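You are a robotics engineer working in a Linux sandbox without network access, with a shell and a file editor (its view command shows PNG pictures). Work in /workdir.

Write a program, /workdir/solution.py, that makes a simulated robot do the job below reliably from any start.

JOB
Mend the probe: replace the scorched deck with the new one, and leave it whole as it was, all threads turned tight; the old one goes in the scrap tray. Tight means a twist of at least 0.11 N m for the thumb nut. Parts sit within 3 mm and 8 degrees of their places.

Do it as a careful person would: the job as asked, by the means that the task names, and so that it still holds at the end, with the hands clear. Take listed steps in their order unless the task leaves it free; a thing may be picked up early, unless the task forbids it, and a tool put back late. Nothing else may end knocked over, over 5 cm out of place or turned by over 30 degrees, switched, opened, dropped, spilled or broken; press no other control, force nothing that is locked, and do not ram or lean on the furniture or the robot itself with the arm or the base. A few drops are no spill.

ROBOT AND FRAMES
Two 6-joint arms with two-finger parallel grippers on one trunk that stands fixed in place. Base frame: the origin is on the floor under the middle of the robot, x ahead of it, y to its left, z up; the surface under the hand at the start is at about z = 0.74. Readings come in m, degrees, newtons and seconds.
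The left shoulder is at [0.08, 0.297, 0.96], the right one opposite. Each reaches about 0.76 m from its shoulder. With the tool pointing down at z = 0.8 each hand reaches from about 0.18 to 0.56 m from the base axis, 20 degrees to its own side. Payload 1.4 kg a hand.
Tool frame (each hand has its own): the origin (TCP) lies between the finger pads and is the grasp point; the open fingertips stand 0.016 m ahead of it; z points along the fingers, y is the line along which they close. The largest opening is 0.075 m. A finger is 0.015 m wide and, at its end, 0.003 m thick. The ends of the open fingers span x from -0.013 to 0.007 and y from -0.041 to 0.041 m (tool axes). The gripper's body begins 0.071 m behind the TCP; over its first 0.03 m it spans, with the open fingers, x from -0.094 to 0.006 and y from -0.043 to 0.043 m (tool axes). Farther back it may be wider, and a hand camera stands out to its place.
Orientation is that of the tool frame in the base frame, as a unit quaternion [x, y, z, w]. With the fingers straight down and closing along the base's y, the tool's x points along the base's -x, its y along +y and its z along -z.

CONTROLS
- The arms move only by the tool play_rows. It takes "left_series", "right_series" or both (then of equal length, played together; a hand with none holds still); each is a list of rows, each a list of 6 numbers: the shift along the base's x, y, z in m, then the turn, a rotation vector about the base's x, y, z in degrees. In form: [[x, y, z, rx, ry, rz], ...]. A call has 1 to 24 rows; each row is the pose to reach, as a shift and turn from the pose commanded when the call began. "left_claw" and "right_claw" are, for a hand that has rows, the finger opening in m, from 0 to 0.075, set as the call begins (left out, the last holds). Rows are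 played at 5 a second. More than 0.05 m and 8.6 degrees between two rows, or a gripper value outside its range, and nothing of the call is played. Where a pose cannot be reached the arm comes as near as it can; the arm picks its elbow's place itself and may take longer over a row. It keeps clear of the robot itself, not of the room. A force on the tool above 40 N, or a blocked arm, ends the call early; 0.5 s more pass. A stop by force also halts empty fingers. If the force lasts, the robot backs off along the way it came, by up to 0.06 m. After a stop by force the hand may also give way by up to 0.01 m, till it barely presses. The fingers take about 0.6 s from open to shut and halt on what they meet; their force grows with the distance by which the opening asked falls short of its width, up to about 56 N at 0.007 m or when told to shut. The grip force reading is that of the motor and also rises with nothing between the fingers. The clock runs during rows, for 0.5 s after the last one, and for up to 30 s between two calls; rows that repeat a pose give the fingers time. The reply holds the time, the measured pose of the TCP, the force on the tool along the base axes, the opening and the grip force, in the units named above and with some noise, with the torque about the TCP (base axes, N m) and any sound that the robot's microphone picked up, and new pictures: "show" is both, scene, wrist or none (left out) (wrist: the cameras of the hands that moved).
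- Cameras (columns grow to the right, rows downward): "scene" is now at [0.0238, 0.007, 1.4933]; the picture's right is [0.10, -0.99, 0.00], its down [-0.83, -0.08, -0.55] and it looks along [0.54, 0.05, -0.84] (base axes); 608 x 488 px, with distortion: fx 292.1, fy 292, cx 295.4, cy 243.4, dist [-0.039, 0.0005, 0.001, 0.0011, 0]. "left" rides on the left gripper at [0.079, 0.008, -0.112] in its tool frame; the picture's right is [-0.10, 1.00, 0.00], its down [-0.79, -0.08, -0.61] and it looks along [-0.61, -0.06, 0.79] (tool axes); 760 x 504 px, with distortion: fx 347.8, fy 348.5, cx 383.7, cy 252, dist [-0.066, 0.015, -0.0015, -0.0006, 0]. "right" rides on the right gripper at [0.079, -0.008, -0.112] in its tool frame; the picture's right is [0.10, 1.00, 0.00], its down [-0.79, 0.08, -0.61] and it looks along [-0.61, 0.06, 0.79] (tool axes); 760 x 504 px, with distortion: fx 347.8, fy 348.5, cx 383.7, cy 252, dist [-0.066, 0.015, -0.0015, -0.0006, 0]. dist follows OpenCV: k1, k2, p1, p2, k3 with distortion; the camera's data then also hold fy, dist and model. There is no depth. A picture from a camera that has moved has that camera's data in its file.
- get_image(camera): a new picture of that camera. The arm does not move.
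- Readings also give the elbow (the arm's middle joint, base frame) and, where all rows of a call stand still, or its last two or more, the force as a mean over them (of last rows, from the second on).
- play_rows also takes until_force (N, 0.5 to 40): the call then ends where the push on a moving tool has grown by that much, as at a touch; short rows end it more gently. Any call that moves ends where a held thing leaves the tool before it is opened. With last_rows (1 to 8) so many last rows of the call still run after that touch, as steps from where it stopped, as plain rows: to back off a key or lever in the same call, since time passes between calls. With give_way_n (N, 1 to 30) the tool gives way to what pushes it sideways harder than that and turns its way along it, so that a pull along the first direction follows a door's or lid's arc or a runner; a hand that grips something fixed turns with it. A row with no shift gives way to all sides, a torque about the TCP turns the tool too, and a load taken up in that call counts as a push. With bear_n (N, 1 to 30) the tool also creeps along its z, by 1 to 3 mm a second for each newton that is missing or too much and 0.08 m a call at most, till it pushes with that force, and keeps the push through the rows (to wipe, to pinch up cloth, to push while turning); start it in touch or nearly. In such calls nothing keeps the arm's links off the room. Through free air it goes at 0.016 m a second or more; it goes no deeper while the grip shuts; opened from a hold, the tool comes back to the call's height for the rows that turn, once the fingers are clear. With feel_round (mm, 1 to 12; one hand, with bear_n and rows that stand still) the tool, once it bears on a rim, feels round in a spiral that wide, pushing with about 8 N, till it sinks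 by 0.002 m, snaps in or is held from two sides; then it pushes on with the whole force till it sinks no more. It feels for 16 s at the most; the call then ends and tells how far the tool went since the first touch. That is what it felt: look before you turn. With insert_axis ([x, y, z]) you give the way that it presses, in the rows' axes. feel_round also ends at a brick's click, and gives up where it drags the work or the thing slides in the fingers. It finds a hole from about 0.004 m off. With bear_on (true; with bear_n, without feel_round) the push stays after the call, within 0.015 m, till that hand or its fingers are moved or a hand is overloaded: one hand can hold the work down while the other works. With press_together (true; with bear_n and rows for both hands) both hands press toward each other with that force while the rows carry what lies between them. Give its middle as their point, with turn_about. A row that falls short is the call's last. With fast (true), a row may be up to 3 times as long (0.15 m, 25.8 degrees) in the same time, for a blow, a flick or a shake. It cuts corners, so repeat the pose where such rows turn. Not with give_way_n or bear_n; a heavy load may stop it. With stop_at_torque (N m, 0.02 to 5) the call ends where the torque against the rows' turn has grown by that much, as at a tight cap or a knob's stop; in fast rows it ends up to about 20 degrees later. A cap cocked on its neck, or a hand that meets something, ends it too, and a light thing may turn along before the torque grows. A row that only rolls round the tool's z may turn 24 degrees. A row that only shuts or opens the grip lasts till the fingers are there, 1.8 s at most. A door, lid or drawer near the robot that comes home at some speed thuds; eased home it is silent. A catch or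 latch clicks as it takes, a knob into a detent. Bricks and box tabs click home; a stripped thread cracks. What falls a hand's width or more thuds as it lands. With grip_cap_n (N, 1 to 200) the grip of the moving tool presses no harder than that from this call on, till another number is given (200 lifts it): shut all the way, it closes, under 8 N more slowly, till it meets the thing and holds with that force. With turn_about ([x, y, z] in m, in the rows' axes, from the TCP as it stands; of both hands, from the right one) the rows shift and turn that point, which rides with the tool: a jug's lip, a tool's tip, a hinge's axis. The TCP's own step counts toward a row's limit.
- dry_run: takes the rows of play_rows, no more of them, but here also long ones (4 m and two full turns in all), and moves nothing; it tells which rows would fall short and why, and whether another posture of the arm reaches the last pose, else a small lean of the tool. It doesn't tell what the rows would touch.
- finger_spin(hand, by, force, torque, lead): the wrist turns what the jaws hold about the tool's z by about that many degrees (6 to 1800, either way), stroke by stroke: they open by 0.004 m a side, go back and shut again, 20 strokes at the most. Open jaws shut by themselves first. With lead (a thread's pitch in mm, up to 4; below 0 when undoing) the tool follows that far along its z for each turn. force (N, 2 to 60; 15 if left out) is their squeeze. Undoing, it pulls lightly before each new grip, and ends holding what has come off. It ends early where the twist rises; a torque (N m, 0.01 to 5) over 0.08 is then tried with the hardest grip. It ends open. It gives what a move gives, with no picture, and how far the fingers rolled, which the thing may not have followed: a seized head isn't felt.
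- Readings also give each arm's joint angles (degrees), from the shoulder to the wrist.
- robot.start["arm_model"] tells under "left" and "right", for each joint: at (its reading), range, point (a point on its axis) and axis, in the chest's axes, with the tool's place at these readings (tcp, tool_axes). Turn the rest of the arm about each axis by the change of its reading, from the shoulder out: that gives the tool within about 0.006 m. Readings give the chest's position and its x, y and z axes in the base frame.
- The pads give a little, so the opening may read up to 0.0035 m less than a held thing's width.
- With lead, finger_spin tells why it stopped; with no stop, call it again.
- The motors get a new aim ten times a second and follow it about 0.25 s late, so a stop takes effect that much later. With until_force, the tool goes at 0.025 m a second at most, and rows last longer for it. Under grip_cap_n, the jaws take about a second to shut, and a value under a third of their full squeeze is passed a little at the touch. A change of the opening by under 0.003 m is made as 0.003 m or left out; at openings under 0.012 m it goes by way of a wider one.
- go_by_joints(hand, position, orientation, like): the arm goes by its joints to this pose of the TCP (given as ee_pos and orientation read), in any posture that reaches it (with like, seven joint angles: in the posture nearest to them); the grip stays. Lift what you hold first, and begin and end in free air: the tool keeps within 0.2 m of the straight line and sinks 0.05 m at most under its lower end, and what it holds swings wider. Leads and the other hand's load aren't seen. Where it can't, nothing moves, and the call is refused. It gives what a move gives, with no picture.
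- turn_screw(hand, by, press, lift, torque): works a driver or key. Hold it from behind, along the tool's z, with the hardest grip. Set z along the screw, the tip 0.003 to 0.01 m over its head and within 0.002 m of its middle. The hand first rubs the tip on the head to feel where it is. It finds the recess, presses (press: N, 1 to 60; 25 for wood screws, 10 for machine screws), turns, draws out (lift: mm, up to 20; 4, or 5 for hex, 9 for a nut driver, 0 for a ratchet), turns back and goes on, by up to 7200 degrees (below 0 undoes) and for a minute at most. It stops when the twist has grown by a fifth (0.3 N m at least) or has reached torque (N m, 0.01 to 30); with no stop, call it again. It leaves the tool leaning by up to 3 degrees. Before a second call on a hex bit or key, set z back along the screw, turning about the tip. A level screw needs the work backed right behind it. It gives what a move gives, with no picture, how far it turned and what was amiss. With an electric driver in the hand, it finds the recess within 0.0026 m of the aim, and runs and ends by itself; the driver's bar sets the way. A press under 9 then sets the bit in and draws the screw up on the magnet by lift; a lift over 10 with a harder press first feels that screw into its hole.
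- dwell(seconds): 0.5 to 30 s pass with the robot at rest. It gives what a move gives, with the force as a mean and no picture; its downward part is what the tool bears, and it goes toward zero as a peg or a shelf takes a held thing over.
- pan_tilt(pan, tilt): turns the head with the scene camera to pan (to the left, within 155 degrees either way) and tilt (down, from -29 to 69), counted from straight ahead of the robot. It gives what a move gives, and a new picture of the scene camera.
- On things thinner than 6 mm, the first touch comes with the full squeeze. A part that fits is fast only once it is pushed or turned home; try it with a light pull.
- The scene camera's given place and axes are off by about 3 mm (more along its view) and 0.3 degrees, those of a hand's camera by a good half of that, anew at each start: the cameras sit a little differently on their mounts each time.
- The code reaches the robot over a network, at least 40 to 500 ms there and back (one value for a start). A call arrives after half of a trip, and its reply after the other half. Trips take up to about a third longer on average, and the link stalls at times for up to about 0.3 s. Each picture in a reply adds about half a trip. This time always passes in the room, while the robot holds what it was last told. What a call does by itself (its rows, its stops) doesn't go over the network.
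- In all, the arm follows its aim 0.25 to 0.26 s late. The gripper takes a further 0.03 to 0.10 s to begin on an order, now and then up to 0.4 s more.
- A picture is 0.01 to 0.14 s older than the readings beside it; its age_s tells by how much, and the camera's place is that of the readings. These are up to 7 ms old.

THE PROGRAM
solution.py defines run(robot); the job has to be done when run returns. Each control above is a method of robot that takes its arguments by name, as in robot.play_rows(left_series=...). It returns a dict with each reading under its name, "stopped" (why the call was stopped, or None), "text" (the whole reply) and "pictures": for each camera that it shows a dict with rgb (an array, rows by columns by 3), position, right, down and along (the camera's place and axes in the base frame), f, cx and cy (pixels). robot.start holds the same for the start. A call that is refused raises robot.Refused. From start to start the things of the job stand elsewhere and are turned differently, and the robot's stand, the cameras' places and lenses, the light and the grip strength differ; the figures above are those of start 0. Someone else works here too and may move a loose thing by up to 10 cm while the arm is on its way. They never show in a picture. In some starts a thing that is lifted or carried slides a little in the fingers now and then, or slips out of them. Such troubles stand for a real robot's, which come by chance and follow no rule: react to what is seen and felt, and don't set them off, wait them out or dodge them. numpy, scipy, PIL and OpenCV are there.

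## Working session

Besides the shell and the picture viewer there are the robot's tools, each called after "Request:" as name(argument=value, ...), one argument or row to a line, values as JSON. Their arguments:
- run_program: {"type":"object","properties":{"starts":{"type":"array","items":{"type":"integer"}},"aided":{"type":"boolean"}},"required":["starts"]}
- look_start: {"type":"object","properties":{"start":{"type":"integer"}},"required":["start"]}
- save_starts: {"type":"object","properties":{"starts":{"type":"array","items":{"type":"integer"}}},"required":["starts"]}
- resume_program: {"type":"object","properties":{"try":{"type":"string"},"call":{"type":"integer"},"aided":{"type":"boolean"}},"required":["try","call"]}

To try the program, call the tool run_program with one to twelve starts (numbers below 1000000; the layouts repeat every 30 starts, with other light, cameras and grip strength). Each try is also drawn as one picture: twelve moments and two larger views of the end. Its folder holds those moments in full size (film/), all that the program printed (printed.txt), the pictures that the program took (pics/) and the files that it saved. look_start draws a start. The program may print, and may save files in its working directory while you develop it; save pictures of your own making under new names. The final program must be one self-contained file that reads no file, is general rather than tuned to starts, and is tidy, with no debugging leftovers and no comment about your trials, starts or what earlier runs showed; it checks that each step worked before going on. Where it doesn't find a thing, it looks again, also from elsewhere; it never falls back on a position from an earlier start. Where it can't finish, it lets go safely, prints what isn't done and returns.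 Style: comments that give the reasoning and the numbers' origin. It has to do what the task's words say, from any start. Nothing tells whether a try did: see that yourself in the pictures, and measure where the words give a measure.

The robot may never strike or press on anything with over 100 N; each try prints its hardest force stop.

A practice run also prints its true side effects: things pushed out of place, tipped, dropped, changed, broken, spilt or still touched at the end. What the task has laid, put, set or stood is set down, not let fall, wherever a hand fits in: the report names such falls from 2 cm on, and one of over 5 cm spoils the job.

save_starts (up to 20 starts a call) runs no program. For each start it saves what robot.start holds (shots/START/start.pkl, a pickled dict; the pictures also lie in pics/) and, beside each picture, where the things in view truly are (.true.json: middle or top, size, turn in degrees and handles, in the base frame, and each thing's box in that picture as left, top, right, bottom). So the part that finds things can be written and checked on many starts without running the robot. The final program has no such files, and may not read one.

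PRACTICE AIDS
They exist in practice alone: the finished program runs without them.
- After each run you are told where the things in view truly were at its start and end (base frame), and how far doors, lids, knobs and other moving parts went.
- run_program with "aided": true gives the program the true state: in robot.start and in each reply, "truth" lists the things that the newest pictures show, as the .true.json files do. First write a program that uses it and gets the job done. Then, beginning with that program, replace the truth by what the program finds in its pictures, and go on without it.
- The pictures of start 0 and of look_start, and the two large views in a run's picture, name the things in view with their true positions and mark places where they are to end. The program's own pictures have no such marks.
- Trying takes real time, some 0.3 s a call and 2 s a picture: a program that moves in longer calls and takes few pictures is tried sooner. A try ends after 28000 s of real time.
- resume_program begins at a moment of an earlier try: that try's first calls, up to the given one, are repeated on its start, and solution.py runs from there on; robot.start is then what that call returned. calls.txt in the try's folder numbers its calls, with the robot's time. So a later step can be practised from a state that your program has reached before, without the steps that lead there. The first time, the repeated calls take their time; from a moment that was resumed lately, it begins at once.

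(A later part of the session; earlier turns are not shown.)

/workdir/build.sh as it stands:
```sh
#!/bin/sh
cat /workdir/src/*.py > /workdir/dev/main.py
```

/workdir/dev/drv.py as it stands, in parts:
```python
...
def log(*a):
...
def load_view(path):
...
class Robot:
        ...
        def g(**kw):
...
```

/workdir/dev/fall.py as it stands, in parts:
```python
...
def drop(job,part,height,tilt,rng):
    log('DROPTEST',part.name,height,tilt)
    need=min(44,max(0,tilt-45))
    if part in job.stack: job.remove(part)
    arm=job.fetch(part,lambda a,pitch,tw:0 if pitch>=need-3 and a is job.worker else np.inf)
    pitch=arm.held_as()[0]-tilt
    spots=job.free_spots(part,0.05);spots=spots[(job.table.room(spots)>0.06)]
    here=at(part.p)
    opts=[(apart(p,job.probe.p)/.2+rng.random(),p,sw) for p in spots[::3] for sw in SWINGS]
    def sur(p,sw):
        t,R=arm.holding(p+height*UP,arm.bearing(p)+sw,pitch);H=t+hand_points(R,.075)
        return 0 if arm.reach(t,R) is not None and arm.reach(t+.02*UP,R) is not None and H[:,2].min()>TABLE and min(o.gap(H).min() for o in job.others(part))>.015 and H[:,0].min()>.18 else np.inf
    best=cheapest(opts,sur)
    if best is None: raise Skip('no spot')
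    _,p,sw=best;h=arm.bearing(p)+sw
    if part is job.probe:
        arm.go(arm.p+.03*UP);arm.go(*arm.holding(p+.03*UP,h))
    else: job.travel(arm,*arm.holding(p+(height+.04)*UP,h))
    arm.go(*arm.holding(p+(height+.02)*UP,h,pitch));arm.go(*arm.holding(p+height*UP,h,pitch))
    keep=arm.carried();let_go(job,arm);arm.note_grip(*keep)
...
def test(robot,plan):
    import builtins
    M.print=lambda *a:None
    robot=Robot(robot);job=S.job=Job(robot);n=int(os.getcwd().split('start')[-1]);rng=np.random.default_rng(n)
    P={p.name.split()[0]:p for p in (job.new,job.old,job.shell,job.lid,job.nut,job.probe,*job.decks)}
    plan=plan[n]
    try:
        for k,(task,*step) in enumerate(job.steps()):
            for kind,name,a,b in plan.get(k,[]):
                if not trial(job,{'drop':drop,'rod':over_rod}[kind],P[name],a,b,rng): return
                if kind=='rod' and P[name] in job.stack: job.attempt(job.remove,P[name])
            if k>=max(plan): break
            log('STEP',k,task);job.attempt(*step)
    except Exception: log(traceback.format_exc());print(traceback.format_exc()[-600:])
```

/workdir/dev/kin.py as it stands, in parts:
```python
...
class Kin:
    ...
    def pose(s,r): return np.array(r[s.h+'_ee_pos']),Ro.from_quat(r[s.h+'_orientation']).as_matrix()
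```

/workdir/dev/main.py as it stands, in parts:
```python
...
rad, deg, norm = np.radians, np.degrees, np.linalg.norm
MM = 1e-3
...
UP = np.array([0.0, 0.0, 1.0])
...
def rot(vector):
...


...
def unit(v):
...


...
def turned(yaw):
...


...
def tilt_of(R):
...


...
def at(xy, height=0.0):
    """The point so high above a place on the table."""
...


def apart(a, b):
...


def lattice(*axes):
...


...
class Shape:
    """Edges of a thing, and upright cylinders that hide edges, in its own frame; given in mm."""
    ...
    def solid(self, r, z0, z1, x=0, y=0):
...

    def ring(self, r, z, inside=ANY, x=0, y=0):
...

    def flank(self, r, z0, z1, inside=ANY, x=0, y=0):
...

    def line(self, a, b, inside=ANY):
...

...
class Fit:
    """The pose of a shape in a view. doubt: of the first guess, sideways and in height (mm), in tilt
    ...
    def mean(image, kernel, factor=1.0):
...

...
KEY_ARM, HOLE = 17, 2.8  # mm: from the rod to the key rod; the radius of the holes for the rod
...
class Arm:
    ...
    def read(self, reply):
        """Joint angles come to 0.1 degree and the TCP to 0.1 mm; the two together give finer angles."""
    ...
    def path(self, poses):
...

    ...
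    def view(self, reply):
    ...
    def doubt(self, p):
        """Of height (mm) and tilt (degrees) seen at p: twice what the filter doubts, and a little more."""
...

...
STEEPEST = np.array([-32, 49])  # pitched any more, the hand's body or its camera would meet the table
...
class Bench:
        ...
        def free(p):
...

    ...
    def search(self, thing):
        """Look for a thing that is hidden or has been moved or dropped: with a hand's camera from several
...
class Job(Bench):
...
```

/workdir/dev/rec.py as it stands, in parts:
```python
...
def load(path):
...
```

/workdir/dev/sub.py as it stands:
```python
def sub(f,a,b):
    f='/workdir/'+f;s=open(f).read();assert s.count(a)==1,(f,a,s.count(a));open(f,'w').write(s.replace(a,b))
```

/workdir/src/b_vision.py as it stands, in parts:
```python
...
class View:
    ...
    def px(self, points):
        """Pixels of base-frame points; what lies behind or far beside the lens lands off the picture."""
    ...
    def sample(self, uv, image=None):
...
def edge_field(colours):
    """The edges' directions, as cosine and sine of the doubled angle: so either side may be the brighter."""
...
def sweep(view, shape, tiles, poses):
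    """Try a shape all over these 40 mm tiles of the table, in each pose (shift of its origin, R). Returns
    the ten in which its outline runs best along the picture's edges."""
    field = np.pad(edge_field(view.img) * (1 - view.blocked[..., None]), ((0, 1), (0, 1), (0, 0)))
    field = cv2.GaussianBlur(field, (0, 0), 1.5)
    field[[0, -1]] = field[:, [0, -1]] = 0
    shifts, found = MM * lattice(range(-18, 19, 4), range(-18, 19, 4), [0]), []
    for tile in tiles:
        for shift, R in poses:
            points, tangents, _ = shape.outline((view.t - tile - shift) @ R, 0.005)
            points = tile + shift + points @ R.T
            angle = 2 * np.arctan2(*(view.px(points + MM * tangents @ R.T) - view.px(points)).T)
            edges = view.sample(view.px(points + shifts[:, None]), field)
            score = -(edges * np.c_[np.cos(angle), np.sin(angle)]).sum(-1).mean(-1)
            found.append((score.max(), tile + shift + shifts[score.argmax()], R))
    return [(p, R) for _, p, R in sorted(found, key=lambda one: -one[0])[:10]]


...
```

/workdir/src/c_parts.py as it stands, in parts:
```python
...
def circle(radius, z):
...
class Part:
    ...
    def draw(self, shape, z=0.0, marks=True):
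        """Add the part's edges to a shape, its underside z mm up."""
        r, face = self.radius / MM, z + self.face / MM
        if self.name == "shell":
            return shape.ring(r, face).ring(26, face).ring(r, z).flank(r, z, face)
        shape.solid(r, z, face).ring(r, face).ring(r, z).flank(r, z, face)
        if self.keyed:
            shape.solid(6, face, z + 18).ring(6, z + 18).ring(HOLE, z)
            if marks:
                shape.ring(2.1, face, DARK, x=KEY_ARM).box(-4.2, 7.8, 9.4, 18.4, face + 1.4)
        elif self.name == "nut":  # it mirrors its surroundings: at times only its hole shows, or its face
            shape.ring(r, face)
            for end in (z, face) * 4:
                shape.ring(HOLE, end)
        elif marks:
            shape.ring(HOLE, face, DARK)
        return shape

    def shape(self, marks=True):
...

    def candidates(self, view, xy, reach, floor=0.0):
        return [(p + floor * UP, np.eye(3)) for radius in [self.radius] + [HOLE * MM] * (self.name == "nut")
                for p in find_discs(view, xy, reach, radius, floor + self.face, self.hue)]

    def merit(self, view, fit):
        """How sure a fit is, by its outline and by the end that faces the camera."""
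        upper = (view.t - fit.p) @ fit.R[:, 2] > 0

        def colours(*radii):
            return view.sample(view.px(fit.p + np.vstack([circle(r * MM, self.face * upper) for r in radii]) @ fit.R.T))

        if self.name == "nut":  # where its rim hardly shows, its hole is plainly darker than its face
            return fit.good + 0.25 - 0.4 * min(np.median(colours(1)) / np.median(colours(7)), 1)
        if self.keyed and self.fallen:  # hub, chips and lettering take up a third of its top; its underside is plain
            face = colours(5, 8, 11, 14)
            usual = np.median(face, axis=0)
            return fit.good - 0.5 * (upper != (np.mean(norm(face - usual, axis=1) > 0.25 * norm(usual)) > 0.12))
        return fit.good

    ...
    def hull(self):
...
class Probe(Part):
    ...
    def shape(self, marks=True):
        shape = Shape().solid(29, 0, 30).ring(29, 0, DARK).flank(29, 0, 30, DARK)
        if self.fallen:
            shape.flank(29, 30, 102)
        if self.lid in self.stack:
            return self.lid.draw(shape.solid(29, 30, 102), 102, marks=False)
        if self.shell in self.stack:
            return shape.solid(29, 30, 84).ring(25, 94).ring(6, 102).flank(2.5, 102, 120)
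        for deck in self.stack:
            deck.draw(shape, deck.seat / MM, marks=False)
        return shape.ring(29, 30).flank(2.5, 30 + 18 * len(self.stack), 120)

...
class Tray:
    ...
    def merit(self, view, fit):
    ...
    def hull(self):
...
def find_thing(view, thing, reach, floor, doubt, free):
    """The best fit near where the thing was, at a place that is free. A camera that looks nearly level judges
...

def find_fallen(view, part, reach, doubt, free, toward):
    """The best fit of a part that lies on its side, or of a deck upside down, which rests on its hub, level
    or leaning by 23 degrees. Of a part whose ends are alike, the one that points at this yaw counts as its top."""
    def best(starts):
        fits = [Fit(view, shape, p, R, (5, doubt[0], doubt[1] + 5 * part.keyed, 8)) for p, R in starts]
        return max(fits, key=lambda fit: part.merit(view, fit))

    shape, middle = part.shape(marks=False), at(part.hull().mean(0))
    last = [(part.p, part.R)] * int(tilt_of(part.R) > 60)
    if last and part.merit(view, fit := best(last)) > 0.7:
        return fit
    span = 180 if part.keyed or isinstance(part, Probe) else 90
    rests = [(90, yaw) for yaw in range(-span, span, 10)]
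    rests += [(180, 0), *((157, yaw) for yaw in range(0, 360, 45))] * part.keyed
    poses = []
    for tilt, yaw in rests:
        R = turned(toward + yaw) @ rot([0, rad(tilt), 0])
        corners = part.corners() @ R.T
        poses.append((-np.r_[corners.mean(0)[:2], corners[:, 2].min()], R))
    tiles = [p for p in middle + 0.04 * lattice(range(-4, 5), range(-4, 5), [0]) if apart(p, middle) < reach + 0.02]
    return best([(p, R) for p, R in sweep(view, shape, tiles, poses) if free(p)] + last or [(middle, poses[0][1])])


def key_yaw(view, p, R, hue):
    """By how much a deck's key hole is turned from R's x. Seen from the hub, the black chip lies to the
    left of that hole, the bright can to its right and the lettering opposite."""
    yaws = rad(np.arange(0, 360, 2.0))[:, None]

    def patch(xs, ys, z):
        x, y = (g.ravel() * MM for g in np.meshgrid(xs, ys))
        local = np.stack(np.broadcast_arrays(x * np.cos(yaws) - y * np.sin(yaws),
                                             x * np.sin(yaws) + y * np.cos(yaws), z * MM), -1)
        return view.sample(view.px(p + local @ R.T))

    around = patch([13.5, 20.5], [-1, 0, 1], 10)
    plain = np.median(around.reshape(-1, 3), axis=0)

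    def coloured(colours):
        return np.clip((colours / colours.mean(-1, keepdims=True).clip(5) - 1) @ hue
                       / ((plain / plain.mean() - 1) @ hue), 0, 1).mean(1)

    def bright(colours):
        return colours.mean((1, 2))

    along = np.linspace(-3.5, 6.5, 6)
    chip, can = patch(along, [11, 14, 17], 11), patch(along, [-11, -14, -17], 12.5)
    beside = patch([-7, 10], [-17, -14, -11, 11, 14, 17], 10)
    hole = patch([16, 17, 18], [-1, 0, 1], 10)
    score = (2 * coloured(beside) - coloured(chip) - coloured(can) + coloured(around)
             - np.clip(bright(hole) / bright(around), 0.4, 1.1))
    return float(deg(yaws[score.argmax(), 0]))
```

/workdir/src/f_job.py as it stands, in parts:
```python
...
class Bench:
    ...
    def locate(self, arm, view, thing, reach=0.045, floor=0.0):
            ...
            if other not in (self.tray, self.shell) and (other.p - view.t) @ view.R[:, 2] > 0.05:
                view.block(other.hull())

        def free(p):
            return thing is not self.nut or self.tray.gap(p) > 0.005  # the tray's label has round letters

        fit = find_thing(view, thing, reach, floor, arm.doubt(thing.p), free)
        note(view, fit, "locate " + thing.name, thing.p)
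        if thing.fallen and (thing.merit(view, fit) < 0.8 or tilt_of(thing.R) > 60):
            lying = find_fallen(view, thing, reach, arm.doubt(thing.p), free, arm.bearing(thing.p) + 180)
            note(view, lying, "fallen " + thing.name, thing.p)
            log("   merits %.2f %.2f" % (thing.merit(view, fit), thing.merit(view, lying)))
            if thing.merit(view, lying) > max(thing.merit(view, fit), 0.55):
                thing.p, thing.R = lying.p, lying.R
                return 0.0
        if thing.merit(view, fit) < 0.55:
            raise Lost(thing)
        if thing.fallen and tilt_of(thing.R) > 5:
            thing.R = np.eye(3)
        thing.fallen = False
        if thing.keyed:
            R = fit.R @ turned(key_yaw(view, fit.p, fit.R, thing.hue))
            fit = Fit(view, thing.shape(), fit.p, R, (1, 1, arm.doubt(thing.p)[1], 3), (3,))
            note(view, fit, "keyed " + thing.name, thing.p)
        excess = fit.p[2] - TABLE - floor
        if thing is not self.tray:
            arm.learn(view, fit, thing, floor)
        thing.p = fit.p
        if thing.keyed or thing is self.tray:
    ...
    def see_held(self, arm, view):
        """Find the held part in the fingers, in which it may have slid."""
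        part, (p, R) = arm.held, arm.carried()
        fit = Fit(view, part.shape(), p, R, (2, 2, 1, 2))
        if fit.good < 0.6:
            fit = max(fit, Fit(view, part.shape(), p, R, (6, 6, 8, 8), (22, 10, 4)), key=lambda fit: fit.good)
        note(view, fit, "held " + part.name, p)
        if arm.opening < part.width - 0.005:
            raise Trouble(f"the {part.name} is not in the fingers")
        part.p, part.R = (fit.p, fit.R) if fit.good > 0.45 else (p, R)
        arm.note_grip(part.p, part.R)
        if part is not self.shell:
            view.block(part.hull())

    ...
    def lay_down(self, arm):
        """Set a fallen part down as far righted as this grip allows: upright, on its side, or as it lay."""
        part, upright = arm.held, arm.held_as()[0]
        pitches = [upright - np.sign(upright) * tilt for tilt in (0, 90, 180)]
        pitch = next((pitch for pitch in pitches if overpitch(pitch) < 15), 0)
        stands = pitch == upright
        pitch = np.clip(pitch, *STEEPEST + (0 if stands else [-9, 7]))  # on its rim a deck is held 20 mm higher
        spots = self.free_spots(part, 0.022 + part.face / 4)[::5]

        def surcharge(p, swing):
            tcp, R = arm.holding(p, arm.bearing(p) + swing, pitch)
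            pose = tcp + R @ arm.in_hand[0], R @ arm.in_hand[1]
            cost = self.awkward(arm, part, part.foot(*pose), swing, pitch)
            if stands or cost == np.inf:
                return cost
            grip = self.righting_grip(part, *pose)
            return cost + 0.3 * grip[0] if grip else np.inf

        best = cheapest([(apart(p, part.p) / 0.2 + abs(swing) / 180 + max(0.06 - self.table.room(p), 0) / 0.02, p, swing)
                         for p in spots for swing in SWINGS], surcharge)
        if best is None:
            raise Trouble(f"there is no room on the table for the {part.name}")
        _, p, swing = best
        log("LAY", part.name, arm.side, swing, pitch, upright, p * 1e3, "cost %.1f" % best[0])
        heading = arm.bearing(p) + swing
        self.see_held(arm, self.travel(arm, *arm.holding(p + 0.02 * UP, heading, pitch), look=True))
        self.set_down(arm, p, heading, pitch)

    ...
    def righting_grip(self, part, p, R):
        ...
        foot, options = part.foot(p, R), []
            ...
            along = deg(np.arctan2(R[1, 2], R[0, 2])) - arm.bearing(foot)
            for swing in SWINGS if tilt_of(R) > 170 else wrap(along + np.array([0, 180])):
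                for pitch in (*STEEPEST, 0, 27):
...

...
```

View /workdir/pics/m.png

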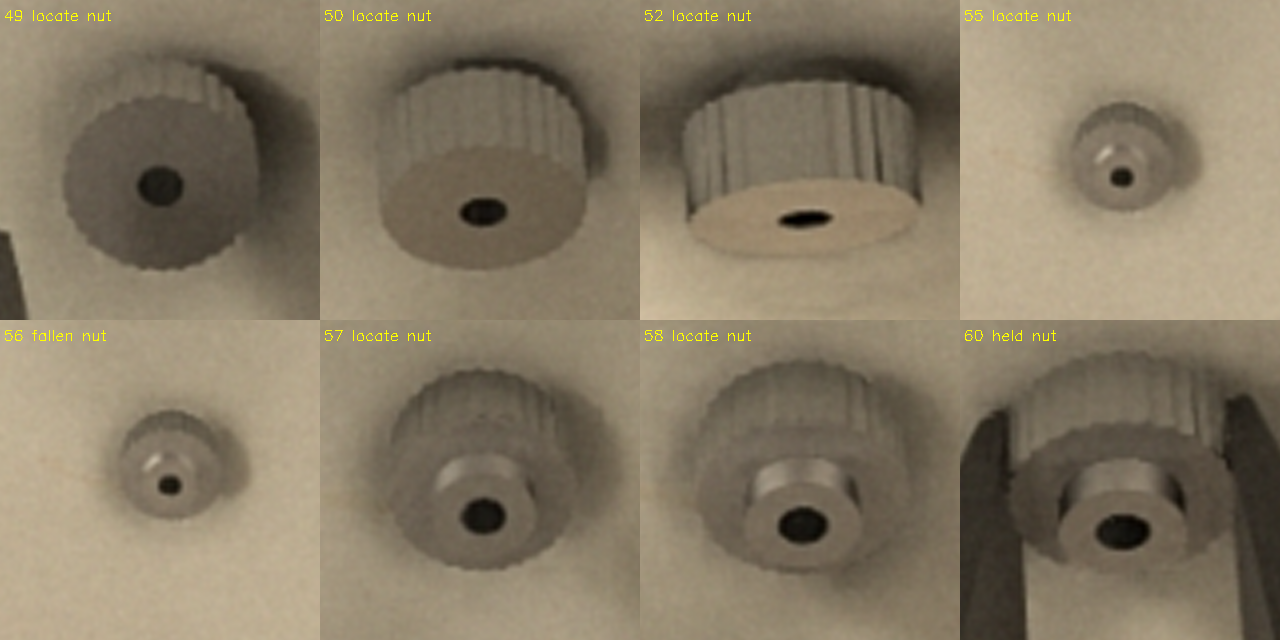

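```bash
cd /workdir && python3 - <<'E'
import sys;sys.path.insert(0,'/workdir/dev')
from drv import *
V=[load_view('/workdir/runs/033_start25/v/%03d.pkl'%n) for n in (57,58,59,60)]
F=np.diag([1.,-1,-1])
for h in (3,3.5,4,4.5,5):
    row=[]
    for rc in (6,6.3,6.6,7):
        s=Shape().solid(11.7,h,14).ring(11.7,h).ring(11.7,14).flank(11.7,h,14).solid(rc,0,h).ring(rc,0).ring(rc,h).flank(rc,0,h).ring(HOLE,0).ring(HOLE,0)
        row.append(np.mean([Fit(v,s,pose[0]+.014*UP,F,(2,2,1,1),(4,)).good for v,_,_,pose in V]))
    print(h,np.array(row))
import glob,re
U=[]
for d in sorted(glob.glob('/workdir/runs/029_*'))+sorted(glob.glob('/workdir/runs/028_*')):
    ns=[int(m.group(1)) for l in open(d+'/log.txt') if (m:=re.search(r'#(\d+) (locate|held) nut',l))]
    for n in ns[::5]: U.append(load_view(d+'/v/%03d.pkl'%n))
print(len(U))
for h in (0,3,4,5):
    s=Shape().solid(11.7,h,14).ring(11.7,h).ring(11.7,14).ring(11.7,14).flank(11.7,h,14)
    if h: s.solid(6.5,0,h).ring(6.5,0).flank(6.5,0,h)
    for _ in range(4): s.ring(HOLE,14).ring(HOLE,0)
    f=[Fit(v,s,pose[0],pose[1],(2,2,1,1),(4,)) for v,_,_,pose in U];g=np.array([k.good for k in f])
    print(h,g.mean(),np.sort(g)[:6],np.mean([k.p-u[3][0] for k,u in zip(f,U)],0)*1e3)
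E
```

```text
3 [0.56 0.64 0.67 0.61]
3.5 [0.68 0.77 0.79 0.65]
4 [0.72 0.82 0.83 0.63]
4.5 [0.67 0.78 0.76 0.58]
5 [0.58 0.66 0.64 0.52]
45
0 0.8525866842320959 [0.69 0.7  0.74 0.81 0.82 0.82] [-0.05  0.01  0.07]
3 0.8988827510115477 [0.68 0.74 0.75 0.82 0.83 0.83] [ 0.31 -0.1  -0.37]
4 0.9244693805896163 [0.75 0.77 0.77 0.83 0.85 0.86] [-0.1   0.02  0.13]
5 0.8871858676914242 [0.79 0.79 0.8  0.82 0.83 0.83] [-0.34  0.08  0.43]
```

```bash
cd /workdir && PYTHONPATH=dev python3 - <<'E'
from sub import sub
sub('src/c_parts.py','''        shape.solid(r, z, face).ring(r, face).ring(r, z).flank(r, z, face)
''','''        low = z + 4 * (self.name == "nut")  # the nut's wheel stands on a collar
        shape.solid(r, low, face).ring(r, face).ring(r, low).flank(r, low, face)
''')
sub('src/c_parts.py','''        elif self.name == "nut":  # it mirrors its surroundings: at times only its hole shows, or its face
            shape.ring(r, face)
            for end in (z, face) * 4:
                shape.ring(HOLE, end)
''','''        elif self.name == "nut":  # it mirrors its surroundings: at times only its hole shows, or its knurls
            shape.ring(r, face).solid(6.5, z, low).ring(6.5, z).ring(6.5, z).flank(6.5, z, low)
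            for end in (z, face) * 4:
                shape.ring(HOLE, end)
            for knurl in circle(r, low) if self.fallen else []:
                shape.line(knurl, np.r_[knurl[:2], face])
''')
sub('src/c_parts.py','''    span = 180 if part.keyed or isinstance(part, Probe) else 90
    rests = [(90, yaw) for yaw in range(-span, span, 10)]
    rests += [(180, 0), *((157, yaw) for yaw in range(0, 360, 45))] * part.keyed
''','''    span = 90 if part.name in ("shell", "lid") else 180
    rests = [(90, yaw) for yaw in range(-span, span, 10)] + [(180, 0)] * (part.keyed or part.name == "nut")
    rests += [(157, yaw) for yaw in range(0, 360, 45)] * part.keyed
''')
E
./build.sh; cat > dev/t21.py <<'E'
"""RUN:n:name  -> upright and fallen fits"""
import sys;sys.path.insert(0,'/workdir/dev')
from drv import *
M.log=lambda *a:None
class Fake:
    def __init__(s,st): s.start=st
J=Job(Fake(pickle.load(open('/workdir/shots/25/start.pkl','rb'))))
P={p.name.split()[0]:p for p in (J.new,J.old,J.shell,J.lid,J.nut,J.probe,*J.decks)};ims=[]
for a in sys.argv[1:]:
    run,n=a.split(':')[:2];v,tag,guess,pose=load_view('/workdir/runs/%s/v/%03d.pkl'%(run,int(n)));part=P[tag.split()[1]]
    reach=float(a.split(':')[2]) if a.count(':')>1 else .04
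    part.p,part.R,part.fallen=at(guess),np.eye(3),True;t0=time.time()
    u=find_thing(v,part,reach,0,(4,1.5),lambda p:True);l=find_fallen(v,part,reach,(4,1.5),lambda p:True,180)
    T=v.meta['true'] or {}
    print(a,part.name,'up %.2f/%.2f'%(u.good,part.merit(v,u)),'lying %.2f/%.2f'%(l.good,part.merit(v,l)),'axis',l.R[:,2],'mid',(l.p+l.R[:,2]*part.top/2)*1e3,'true',T.get('centre'),T.get('tilt'),T.get('yaw'),'%.1fs'%(time.time()-t0))
    ims.append(np.vstack([draw(v,u,250,tag=a[-8:]),draw(v,l,250)]))
cv2.imwrite('/workdir/pics/m.png',np.hstack(ims)[...,::-1])
E
python3 dev/t21.py 033_start25:{49,50,52,55,57,58} 033_start25:64:.14 033_start25:66:.14
```

```text
033_start25:49 nut up 0.83/0.92 lying 0.48/0.37 axis [0.19 0.98 0.  ] mid [380.11 210.8  751.16] true [0.387, 0.2, 0.747] 0 -167.0 2.2s
033_start25:50 nut up 0.83/1.00 lying 0.53/0.40 axis [ 0.48 -0.88  0.  ] mid [372.99 200.74 750.47] true [0.387, 0.2, 0.747] 0 -167.0 2.1s
033_start25:52 nut up 0.69/0.86 lying 0.59/0.46 axis [-0.   -0.03 -1.  ] mid [380.24 198.18 750.34] true [0.387, 0.2, 0.747] 0 -167.0 2.5s
033_start25:55 nut up 0.60/0.62 lying 0.59/0.47 axis [0.73 0.69 0.01] mid [424.86 183.96 752.89] true [0.44, 0.186, 0.747] 180 -106.0 3.2s
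033_start25:57 nut up 0.47/0.62 lying 0.54/0.42 axis [0.53 0.85 0.02] mid [422.84 181.54 753.13] true [0.44, 0.186, 0.747] 180 -106.0 2.3s
033_start25:58 nut up 0.51/0.67 lying 0.42/0.58 axis [-0.86  0.52 -0.01] mid [442.63 178.48 748.19] true [0.44, 0.186, 0.747] 180 -106.0 1.9s
033_start25:64:.14 nut up 0.53/0.38 lying 0.62/0.61 axis [ 0.14 -0.99 -0.  ] mid [211.87 359.07 750.42] true [0.221, 0.344, 0.752] 90 -44.0 6.4s
033_start25:66:.14 nut up 0.63/0.48 lying 0.88/0.74 axis [ 0.65 -0.76  0.01] mid [334.33 312.75 751.72] true [0.221, 0.344, 0.752] 90 -44.0 6.9s
```

View /workdir/pics/m.png

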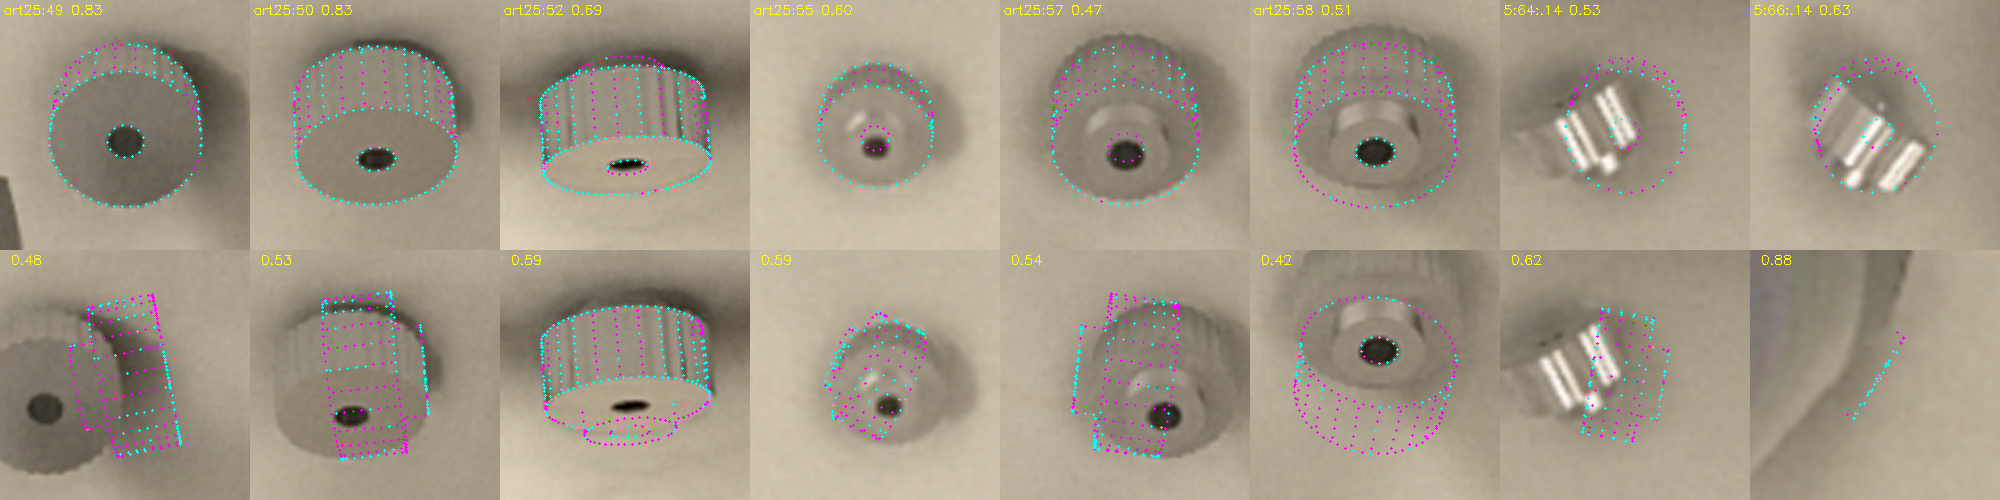

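```bash
cd /workdir && PYTHONPATH=dev python3 - <<'E'
from sub import sub
sub('src/c_parts.py','''            for knurl in circle(r, low) if self.fallen else []:
                shape.line(knurl, np.r_[knurl[:2], face])
''','')
sub('src/c_parts.py','''  # it mirrors its surroundings: at times only its hole shows, or its knurls''','''  # it mirrors its surroundings: at times only its hole shows, or its face''')
sub('src/c_parts.py','''    def candidates(self, view, xy, reach, floor=0.0):
        return [(p + floor * UP, np.eye(3)) for radius''','''    def side_shape(self):
        """What shows of the part when it lies on its side."""
        if self.name != "nut":
            return self.shape(marks=False)
        shape = Shape().solid(11.7, 4, 14).ring(11.7, 4).ring(11.7, 14).ring(6.5, 0).flank(6.5, 0, 4)
        for knurl in circle(11.7, 4):
            shape.line(knurl, knurl + 10 * UP)
        return shape

    def candidates(self, view, xy, reach, floor=0.0):
        return [(p + floor * UP, np.eye(3)) for radius''')
sub('src/c_parts.py','''        if self.name == "nut":  # where its rim hardly shows, its hole is plainly darker than its face
''','''        if self.name == "nut" and abs(fit.R[2, 2]) > 0.5:  # where its rim hardly shows, its hole is plainly dark
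''')
sub('src/c_parts.py','''            return view.sample(view.px(fit.p + np.vstack([circle(r * MM, self.face * upper) for r in radii]) @ fit.R.T))
''','''            rings = np.vstack([circle(r * MM, self.face * upper) for r in radii])
            return view.sample(view.px(fit.p + rings @ fit.R.T))
''')
sub('src/c_parts.py','''np.median(colours(1)) / np.median(colours(7))''','''np.median(colours(1)) / np.median(colours(5))''')
sub('src/c_parts.py','''        if self.fallen:
            shape.flank(29, 30, 102)
        if self.lid in''','''        if self.lid in''')
sub('src/c_parts.py','''    def candidates(self, view, xy, reach, floor=0.0):
        discs =''','''    def side_shape(self):
        return self.shape().flank(29, 30, 102)

    def candidates(self, view, xy, reach, floor=0.0):
        discs =''')
s=open('src/c_parts.py').read();a=s.index('def find_fallen');b=s.index('def key_yaw')
s=s[:a]+'''def find_fallen(view, part, reach, doubt, free, toward):
    """The best fit of a part that lies on its side or upside down; a deck then rests on its hub, level or
    leaning by 23 degrees. Of a part whose ends are alike, the one that points at this yaw counts as its top."""
    def best(starts):
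        fits = [Fit(view, part.side_shape() if abs(R[2, 2]) < 0.5 else part.shape(marks=False), p, R,
                    (5, doubt[0], doubt[1] + 5 * part.keyed, 8), (10, 4) if part.radius > 0.02 else (4,))
                for p, R in starts]
        return max(fits, key=lambda fit: part.merit(view, fit) * fit.edges.share ** 0.5)

    def resting(tilt, yaw):
        R = turned(toward + yaw) @ rot([0, rad(tilt), 0])
        corners = part.corners() @ R.T
        return -np.r_[corners.mean(0)[:2], corners[:, 2].min()], R

    last, middle = [(part.p, part.R)] * int(tilt_of(part.R) > 60), at(part.hull().mean(0))
    if last and part.merit(view, fit := best(last)) > 0.8:
        return fit
    tiles = [p for p in middle + 0.04 * lattice(range(-4, 5), range(-4, 5), [0]) if apart(p, middle) < reach + 0.02]
    span = 90 if part.name in ("shell", "lid") else 180
    starts = sweep(view, part.side_shape(), tiles, [resting(90, yaw) for yaw in range(-span, span, 10)])
    if part.keyed:
        starts += sweep(view, part.side_shape(), tiles, [resting(157, yaw) for yaw in range(0, 360, 45)])[:4]
    if part.keyed or part.name == "nut":
        shift, R = resting(180, 0)
        starts += [(at(p) + shift, R) for p, _ in part.candidates(view, middle, reach, part.top - part.face)]
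    return best([(p, R) for p, R in starts if free(p)] + last or starts)


'''+s[b:];open('src/c_parts.py','w').write(s)
sub('src/b_vision.py','''    field = np.pad(edge_field(view.img) * (1 - view.blocked[..., None]), ((0, 1), (0, 1), (0, 0)))
    field = cv2.GaussianBlur(field, (0, 0), 1.5)
''','''    sharp = view.img - cv2.GaussianBlur(view.img, (0, 0), 3)  # rid of the soft edges of shadows
    field = cv2.GaussianBlur(edge_field(sharp) * (1 - view.blocked[..., None]), (0, 0), 1.5)
''')
E
./build.sh; python3 dev/t21.py 033_start25:{49,50,52,55,57,58} 033_start25:64:.14 033_start25:66:.14; cp pics/m.png pics/m1.png; grep -E "#.*(shell)" runs/029_start17/log.txt | tail -8 | cut -c1-150; cat dev/t20.py
```

```text
033_start25:49 nut up 0.86/0.95 lying 0.50/0.58 axis [-0.02  0.   -1.  ] mid [376.94 198.95 750.38] true [0.387, 0.2, 0.747] 0 -167.0 1.6s
033_start25:50 nut up 0.96/1.13 lying 0.40/0.57 axis [-0.01 -0.01 -1.  ] mid [377.92 197.84 748.  ] true [0.387, 0.2, 0.747] 0 -167.0 1.6s
033_start25:52 nut up 0.72/0.89 lying 0.47/0.70 axis [-0.02  0.   -1.  ] mid [380.4  198.51 746.49] true [0.387, 0.2, 0.747] 0 -167.0 1.4s
033_start25:55 nut up 0.64/0.66 lying 0.95/1.11 axis [-0. -0. -1.] mid [432.73 185.17 747.69] true [0.44, 0.186, 0.747] 180 -106.0 1.1s
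033_start25:57 nut up 0.49/0.64 lying 0.85/1.01 axis [-0.01 -0.01 -1.  ] mid [431.74 184.82 747.43] true [0.44, 0.186, 0.747] 180 -106.0 1.3s
033_start25:58 nut up 0.56/0.72 lying 0.84/1.01 axis [-0.01 -0.01 -1.  ] mid [431.3  184.1  747.19] true [0.44, 0.186, 0.747] 180 -106.0 1.7s
033_start25:64:.14 nut up 0.57/0.42 lying 0.62/0.62 axis [-0.66 -0.75 -0.  ] mid [212.95 348.88 752.4 ] true [0.221, 0.344, 0.752] 90 -44.0 4.0s
033_start25:66:.14 nut up 0.59/0.51 lying 0.66/0.66 axis [-0.69 -0.72  0.01] mid [214.11 346.74 752.68] true [0.221, 0.344, 0.752] 90 -44.0 4.4s
[324 655]     #252 locate shell [431.3 168.6 741.3] d [38.1 73.9  1.3] tilt 0.0 yaw 0 good 0.27 share 1.00 | true err [ 2. 25.  7.] yaw -146 tilt 90
[326 661]     #253 locate shell [414.6 141.5 739.1] d [21.4 46.8 -0.9] tilt 0.1 yaw -0 good 0.21 share 0.95 | true err [-14.  -2.   5.] yaw -146 tilt 
[329 666]     #254 locate shell [399.6 139.5 740. ] d [ 6.4 44.8  0. ] tilt 0.6 yaw 0 good 0.30 share 0.83 | true err [-29.  -4.   6.] yaw -146 tilt 9
[329 666]     #255 locate shell [303.4  78.8 739.2] d [-89.8 -15.9  -0.8] tilt 0.2 yaw -0 good 0.35 share 0.69 | true err [-126.  -65.    5.] yaw -146
[330 670]     #256 locate shell [394.1 115.4 741. ] d [ 1.  20.7  1. ] tilt 0.2 yaw -5 good 0.25 share 1.00 | true err [-35. -29.   7.] yaw -151 tilt 
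[330 670]     #257 locate shell [394.1 115.4 741. ] d [ 1.  20.7  1. ] tilt 0.2 yaw -5 good 0.25 share 1.00 | true err [-35. -29.   7.] yaw -151 tilt 
[331 675]     #258 locate shell [389.1 112.2 739.9] d [-4.1 17.5 -0.1] tilt 0.2 yaw 0 good 0.14 share 0.98 | true err [-40. -32.   6.] yaw -146 tilt 9
[331 675]     #259 locate shell [430.6 169.6 741.6] d [37.5 74.8  1.6] tilt 0.3 yaw -0 good 0.23 share 1.00 | true err [ 2. 26.  8.] yaw -146 tilt 90
import sys;sys.path.insert(0,'/workdir/dev')
from drv import *
class R: start=pickle.load(open('/workdir/shots/0/start.pkl','rb'));Refused=Exception
j=Job(R);a=j.worker;print(deg(a.middle-a.half),deg(a.middle+a.half))
for pitch in (-41,49):
    print('pitch',pitch)
    for sw in (0,45,90,135,180):
        print(' swing',sw,''.join('#' if hindrance(a,j.new,at(a.shoulder+[d,0]),sw,pitch,[])<9 else '.' for d in np.arange(.1,.7,.02)))
```

View /workdir/pics/m1.png

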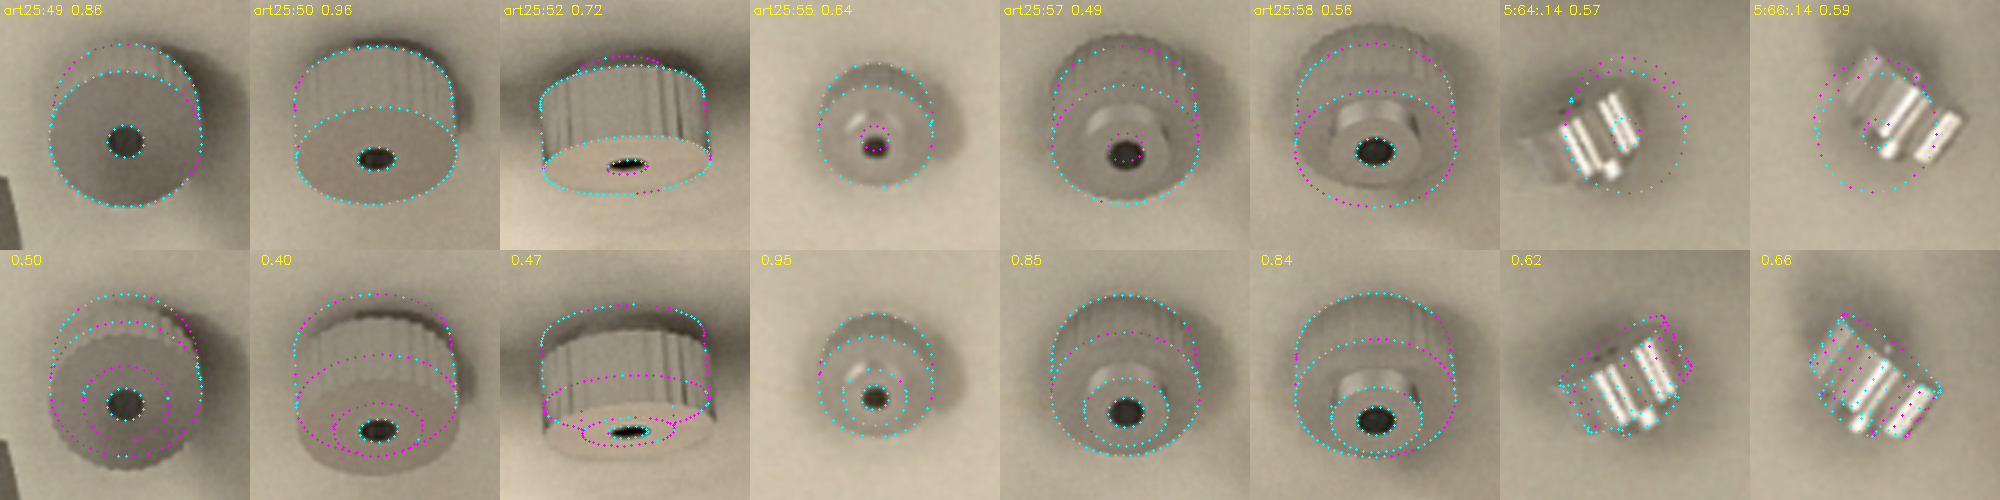

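```bash
cd /workdir && python3 dev/t21.py 029_start17:{253,255,257,259}:.14 033_start24:{20:.14,22,30,40,71,77} 031_start22:$(grep -B3 "TROUBLE the new deck is not" runs/031_start22/log.txt | grep -oP "#\K\d+" | tail -1); grep -B6 "TROUBLE the new deck is not" runs/031_start22/log.txt | cut -c1-170
```

```text
029_start17:253:.14 shell up 0.24/0.24 lying 0.75/0.75 axis [-0.57 -0.82  0.  ] mid [432.65 146.69 768.79] true [0.429, 0.144, 0.769] 90 146.0 1.9s
029_start17:255:.14 shell up 0.38/0.38 lying 0.82/0.82 axis [-0.57 -0.82  0.  ] mid [433.3  146.39 769.51] true [0.429, 0.144, 0.769] 90 146.0 1.9s
029_start17:257:.14 shell up 0.38/0.38 lying 0.68/0.68 axis [-0.56 -0.83 -0.03] mid [431.69 146.5  768.96] true [0.429, 0.144, 0.769] 90 146.0 2.1s
029_start17:259:.14 shell up 0.36/0.36 lying 0.75/0.75 axis [-0.57 -0.82  0.  ] mid [432.84 148.93 768.76] true [0.429, 0.144, 0.769] 90 146.0 1.9s
033_start24:20:.14 new deck up 0.78/0.28 lying 0.94/0.94 axis [-0.  0. -1.] mid [478.81 329.78 747.73] true [0.479, 0.328, 0.749] 180 -31.0 2.5s
033_start24:22 new deck up 0.80/0.30 lying 0.96/0.96 axis [ 0.19 -0.01 -0.98] mid [477.31 329.02 750.84] true [0.479, 0.328, 0.749] 180 -31.0 1.2s
033_start24:30 new deck up 0.11/-0.39 lying 0.96/0.96 axis [ 0.29  0.96 -0.  ] mid [502.61 323.54 765.94] true [0.503, 0.319, 0.765] 90 -17.0 1.0s
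033_start24:40 new deck up 0.11/0.11 lying 0.86/0.86 axis [-0.04 -1.   -0.  ] mid [505.43 316.77 765.03] true [0.507, 0.315, 0.765] 90 178.0 1.2s
033_start24:71 new deck up 0.13/0.13 lying 0.94/0.94 axis [ 0.29  0.96 -0.  ] mid [474.89 331.66 766.05] true [0.476, 0.328, 0.765] 90 163.0 1.0s
033_start24:77 new deck up 0.32/0.32 lying 0.97/0.97 axis [0.29 0.96 0.  ] mid [473.66 329.95 766.43] true [0.476, 0.328, 0.765] 90 163.0 1.2s
031_start22:38 new deck up 0.33/0.33 lying 0.55/0.55 axis [0.66 0.75 0.05] mid [349.97 475.34 764.52] true [0.36, 0.457, 0.765] 90 -42.0 1.0s
[58 129]     #35 locate new deck [354.5 469.6 744.9] d [  8.1  19.  -19.6] tilt 0.2 yaw 0 good 0.37 share 1.00 | true err [-6. 13.  8.] yaw 42 tilt 90
[58 129]     #36 fallen new deck [346.3 450.5 765.6] d [-0.2 -0.1  1.1] tilt 90.8 yaw -42 good 0.97 share 1.00 | true err [-14.  -7.  29.] yaw 0 tilt 90
[58 129]    merits 0.37 0.97
[62 135]     #37 locate new deck [353.  468.2 742.8] d [  6.7  17.7 -22.8] tilt 0.1 yaw -0 good 0.33 share 1.00 | true err [-7. 11.  6.] yaw 42 tilt 90
[62 135]     #38 fallen new deck [346.4 451.1 766.3] d [0.2 0.7 0.7] tilt 90.0 yaw 50 good 0.92 share 1.00 | true err [-14.  -6.  29.] yaw 92 tilt 90
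[62 135]    merits 0.33 0.42
[62 135] TROUBLE the new deck is not where it was
```

```bash
cd /workdir && PYTHONPATH=dev python3 - <<'E'
from sub import sub
sub('src/c_parts.py','''    def candidates(self, view, xy, reach, floor=0.0):
        return [(p + floor * UP, np.eye(3)) for radius''','''    def fallen_shape(self, view, p, R):
        return self.side_shape() if abs(unit(view.t - p) @ R[:, 2]) < 0.6 else self.shape(marks=False)

    def candidates(self, view, xy, reach, floor=0.0):
        return [(p + floor * UP, np.eye(3)) for radius''')
sub('src/c_parts.py','''        fits = [Fit(view, part.side_shape() if abs(R[2, 2]) < 0.5 else part.shape(marks=False), p, R,
                    (5, doubt[0], doubt[1] + 5 * part.keyed, 8), (10, 4) if part.radius > 0.02 else (4,))
                for p, R in starts]
''','''        fits = [Fit(view, part.fallen_shape(view, p, R), p, R, (5, doubt[0], doubt[1] + 5 * part.keyed, 8),
                    (4,) if part.name == "nut" else (10, 4)) for p, R in starts]
''')
sub('src/c_parts.py','''        upper = (view.t - fit.p) @ fit.R[:, 2] > 0
''','''        facing = unit(view.t - fit.p) @ fit.R[:, 2]
''')
sub('src/c_parts.py','''self.face * upper) for r''','''self.face * (facing > 0)) for r''')
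sub('src/c_parts.py','''        if self.keyed and self.fallen:  # hub, chips and lettering take up a third of its top; its underside is plain
            face = colours(5, 8, 11, 14)
            usual = np.median(face, axis=0)
            return fit.good - 0.5 * (upper != (np.mean(norm(face - usual, axis=1) > 0.25 * norm(usual)) > 0.12))
''','''        if self.keyed and self.fallen and abs(facing) > 0.3:
            # Hub, chips and lettering take up a third of a deck's top; its underside is plain.
            face = colours(5, 8, 11, 14)
            usual = np.median(face, axis=0)
            plain = np.mean(norm(face - usual, axis=1) > 0.25 * norm(usual)) < 0.12
            return fit.good - 0.5 * (plain == (facing > 0))
''')
sub('src/f_job.py','''        if thing.fallen and (thing.merit(view, fit) < 0.8 or tilt_of(thing.R) > 60):
''','''        if thing.fallen:
''')
sub('src/f_job.py','''        thing.fallen = False
        if thing.keyed:''','''        thing.fallen &= norm(view.t - fit.p) > 0.25  # only a close look proves that it stands
        if thing.keyed:''')
sub('src/f_job.py','''        fit = Fit(view, part.shape(), p, R, (2, 2, 1, 2))
        if fit.good < 0.6:
            fit = max(fit, Fit(view, part.shape(), p, R, (6, 6, 8, 8), (22, 10, 4)), key=lambda fit: fit.good)
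''','''        shape = part.fallen_shape(view, p, R) if part.fallen else part.shape()
        fit = Fit(view, shape, p, R, (2, 2, 1, 2))
        if fit.good < 0.6 and not part.fallen:
            fit = max(fit, Fit(view, shape, p, R, (6, 6, 8, 8), (22, 10, 4)), key=lambda fit: fit.good)
''')
sub('src/f_job.py','''        pitch = np.clip(pitch, *STEEPEST + (0 if stands else [-9, 7]))  # on its rim a deck is held 20 mm higher
''','''        higher = 0 if stands else part.radius - 0.005  # on its rim a part is held higher: 1 mm gives 0.4 degrees
        pitch = np.clip(pitch, *STEEPEST + np.array([-400, 400]) * higher)
''')
sub('src/f_job.py','''SWINGS if tilt_of(R) > 170 else''','''SWINGS if abs(R[2, 2]) > 0.98 else''')
E
./build.sh; python3 dev/t21.py 031_start22:38 033_start25:{64,66}:.14 033_start24:{30,40,42,44,46,71,77}; cat > solution.py <<'E'
import sys; sys.path.insert(0,'/workdir/dev'); import fall
def run(robot): fall.test(robot,{
 26:{6:[('drop','probe',.01,44),('drop','probe',.03,44)],7:[('drop','nut',.02,80),('drop','nut',.005,70),('drop','nut',.06,60)]},
 27:{9:[('drop','shell',.01,45),('drop','lid',.02,86),('rod','shell',.02,.001),('rod','nut',.02,.001),('rod','lid',.03,.004)]}})
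E
sed -i "s/if not trial(job,{'drop':drop,'rod':over_rod}\[kind\],P\[name\],a,b,rng): return/if not trial(job,{'drop':drop,'rod':over_rod}[kind],P[name],a,b,rng): return/" dev/fall.py; sed -i 's/need=min(44,max(0,tilt-45))/need=min(44,max(0,tilt-(25 if part is job.probe else 45)))/' dev/fall.py
```

```text
031_start22:38 new deck up 0.33/0.33 lying 0.92/0.92 axis [0.67 0.74 0.  ] mid [352.45 457.83 766.35] true [0.36, 0.457, 0.765] 90 -42.0 1.9s
033_start25:64:.14 nut up 0.57/0.42 lying 0.62/0.62 axis [-0.66 -0.75 -0.  ] mid [212.95 348.88 752.4 ] true [0.221, 0.344, 0.752] 90 -44.0 4.6s
033_start25:66:.14 nut up 0.59/0.51 lying 0.66/0.66 axis [-0.69 -0.72  0.01] mid [214.11 346.74 752.68] true [0.221, 0.344, 0.752] 90 -44.0 4.4s
033_start24:30 new deck up 0.11/-0.39 lying 0.96/0.96 axis [ 0.29  0.96 -0.  ] mid [502.61 323.54 765.94] true [0.503, 0.319, 0.765] 90 -17.0 1.9s
033_start24:40 new deck up 0.11/0.11 lying 0.86/0.86 axis [-0.04 -1.   -0.  ] mid [505.43 316.77 765.03] true [0.507, 0.315, 0.765] 90 178.0 1.3s
033_start24:42 new deck up 0.36/0.36 lying 0.96/0.96 axis [-0.03 -1.    0.  ] mid [504.74 318.9  765.64] true [0.507, 0.315, 0.765] 90 178.0 1.1s
033_start24:44 new deck up 0.28/0.28 lying 0.90/0.90 axis [-0.02 -1.    0.  ] mid [504.16 320.91 765.96] true [0.507, 0.315, 0.765] 90 178.0 1.7s
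033_start24:46 new deck up 0.28/0.28 lying 0.97/0.97 axis [-0.03 -1.   -0.  ] mid [504.88 320.25 766.17] true [0.507, 0.315, 0.765] 90 178.0 1.8s
033_start24:71 new deck up 0.13/0.13 lying 0.94/0.94 axis [ 0.29  0.96 -0.  ] mid [474.89 331.66 766.05] true [0.476, 0.328, 0.765] 90 163.0 1.3s
033_start24:77 new deck up 0.32/0.32 lying 0.97/0.97 axis [0.29 0.96 0.  ] mid [473.66 329.95 766.43] true [0.476, 0.328, 0.765] 90 163.0 1.7s
```

Request:
run_program(
  starts=[26,27],
  aided=true,
)

```text
start 26: the program ran to its end; ended at 423 s after 208 calls; force stops 0; side effects: none; picture: runs/034_start26/film.png
truly, at the start (base frame, m): probe base middle [0.373, 0.215, 0.802], turned -48.0 degrees; new deck middle [0.322, 0.053, 0.749], turned -10.0 degrees; camera deck middle [0.373, 0.215, 0.797], turned -48.0 degrees; compass deck middle [0.373, 0.215, 0.815], turned -48.0 degrees; radio deck middle [0.373, 0.215, 0.833], turned -48.0 degrees; probe shell middle [0.373, 0.215, 0.806], turned -48.0 degrees; probe lid middle [0.373, 0.215, 0.847], turned -48.0 degrees; thumb nut middle [0.373, 0.215, 0.859], turned -48.0 degrees; scorched deck middle [0.373, 0.215, 0.779], turned -48.0 degrees; scrap tray top [0.55, 0.01, 0.744], turned -90.0 degrees; scrap tray middle [0.55, 0.01, 0.752], turned -90.0 degrees; main spar middle [0.54, 0.497, 0.759], turned 0.0 degrees; rear spar middle [0.54, 0.533, 0.758], turned 0.0 degrees; spar rest middle [0.54, 0.515, 0.747], turned 0.0 degrees; servo rib middle [0.468, 0.594, 0.761], turned -90.0 degrees
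truly, at the end (base frame, m): 
RESULT probe (0.01, 44) ok 0
RESULT probe (0.03, 44) ok 0
RESULT nut (0.02, 80) ok 180
RESULT nut (0.005, 70) FAILED the nut is not where it was 179

start 27: the program ran to its end; ended at 555 s after 263 calls; force stops 0; side effects: none; picture: runs/034_start27/film.png
truly, at the start (base frame, m): probe base middle [0.534, 0.213, 0.802], turned -139.0 degrees; new deck middle [0.544, 0.075, 0.749], turned 122.0 degrees; camera deck middle [0.534, 0.213, 0.797], turned -139.0 degrees; compass deck middle [0.534, 0.213, 0.815], turned -139.0 degrees; radio deck middle [0.534, 0.213, 0.833], turned -139.0 degrees; probe shell middle [0.534, 0.213, 0.806], turned -139.0 degrees; probe lid middle [0.534, 0.213, 0.847], turned -139.0 degrees; thumb nut middle [0.534, 0.213, 0.859], turned -139.0 degrees; scorched deck middle [0.534, 0.213, 0.779], turned -139.0 degrees; scrap tray top [0.343, 0.076, 0.744], turned 165.0 degrees; scrap tray middle [0.343, 0.076, 0.752], turned 165.0 degrees; main spar middle [0.54, 0.447, 0.759], turned 0.0 degrees; rear spar middle [0.54, 0.483, 0.758], turned 0.0 degrees; servo rib middle [0.468, 0.544, 0.761], turned -90.0 degrees; spar rest middle [0.54, 0.465, 0.747], turned 0.0 degrees; wing rib middle [0.467, 0.597, 0.76], turned -90.0 degrees
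truly, at the end (base frame, m): probe base middle [0.338, 0.263, 0.802], turned -137.0 degrees; camera deck middle [0.338, 0.264, 0.797], turned -137.0 degrees; compass deck middle [0.338, 0.264, 0.815], turned -137.0 degrees; radio deck middle [0.339, 0.264, 0.833], turned -137.0 degrees; probe shell middle [0.443, 0.235, 0.776], turned -141.0 degrees; probe lid middle [0.497, 0.396, 0.745], turned 6.0 degrees; thumb nut middle [0.236, 0.207, 0.747], turned 22.0 degrees; scorched deck middle [0.338, 0.264, 0.779], turned -137.0 degrees; scrap tray top [0.343, 0.076, 0.744], turned 165.0 degrees; scrap tray middle [0.343, 0.076, 0.752], turned 165.0 degrees; main spar middle [0.54, 0.447, 0.759], turned 0.0 degrees; rear spar middle [0.54, 0.483, 0.758], turned 0.0 degrees; spar rest middle [0.54, 0.465, 0.747], turned 0.0 degrees; servo rib middle [0.468, 0.544, 0.761], turned -90.0 degrees
RESULT shell (0.01, 45) ok 0
RESULT lid (0.02, 86) ok 180
RESULT shell (0.02, 0.001) ok 0
RESULT nut (0.02, 0.001) FAILED the nut is not where it was 180
```

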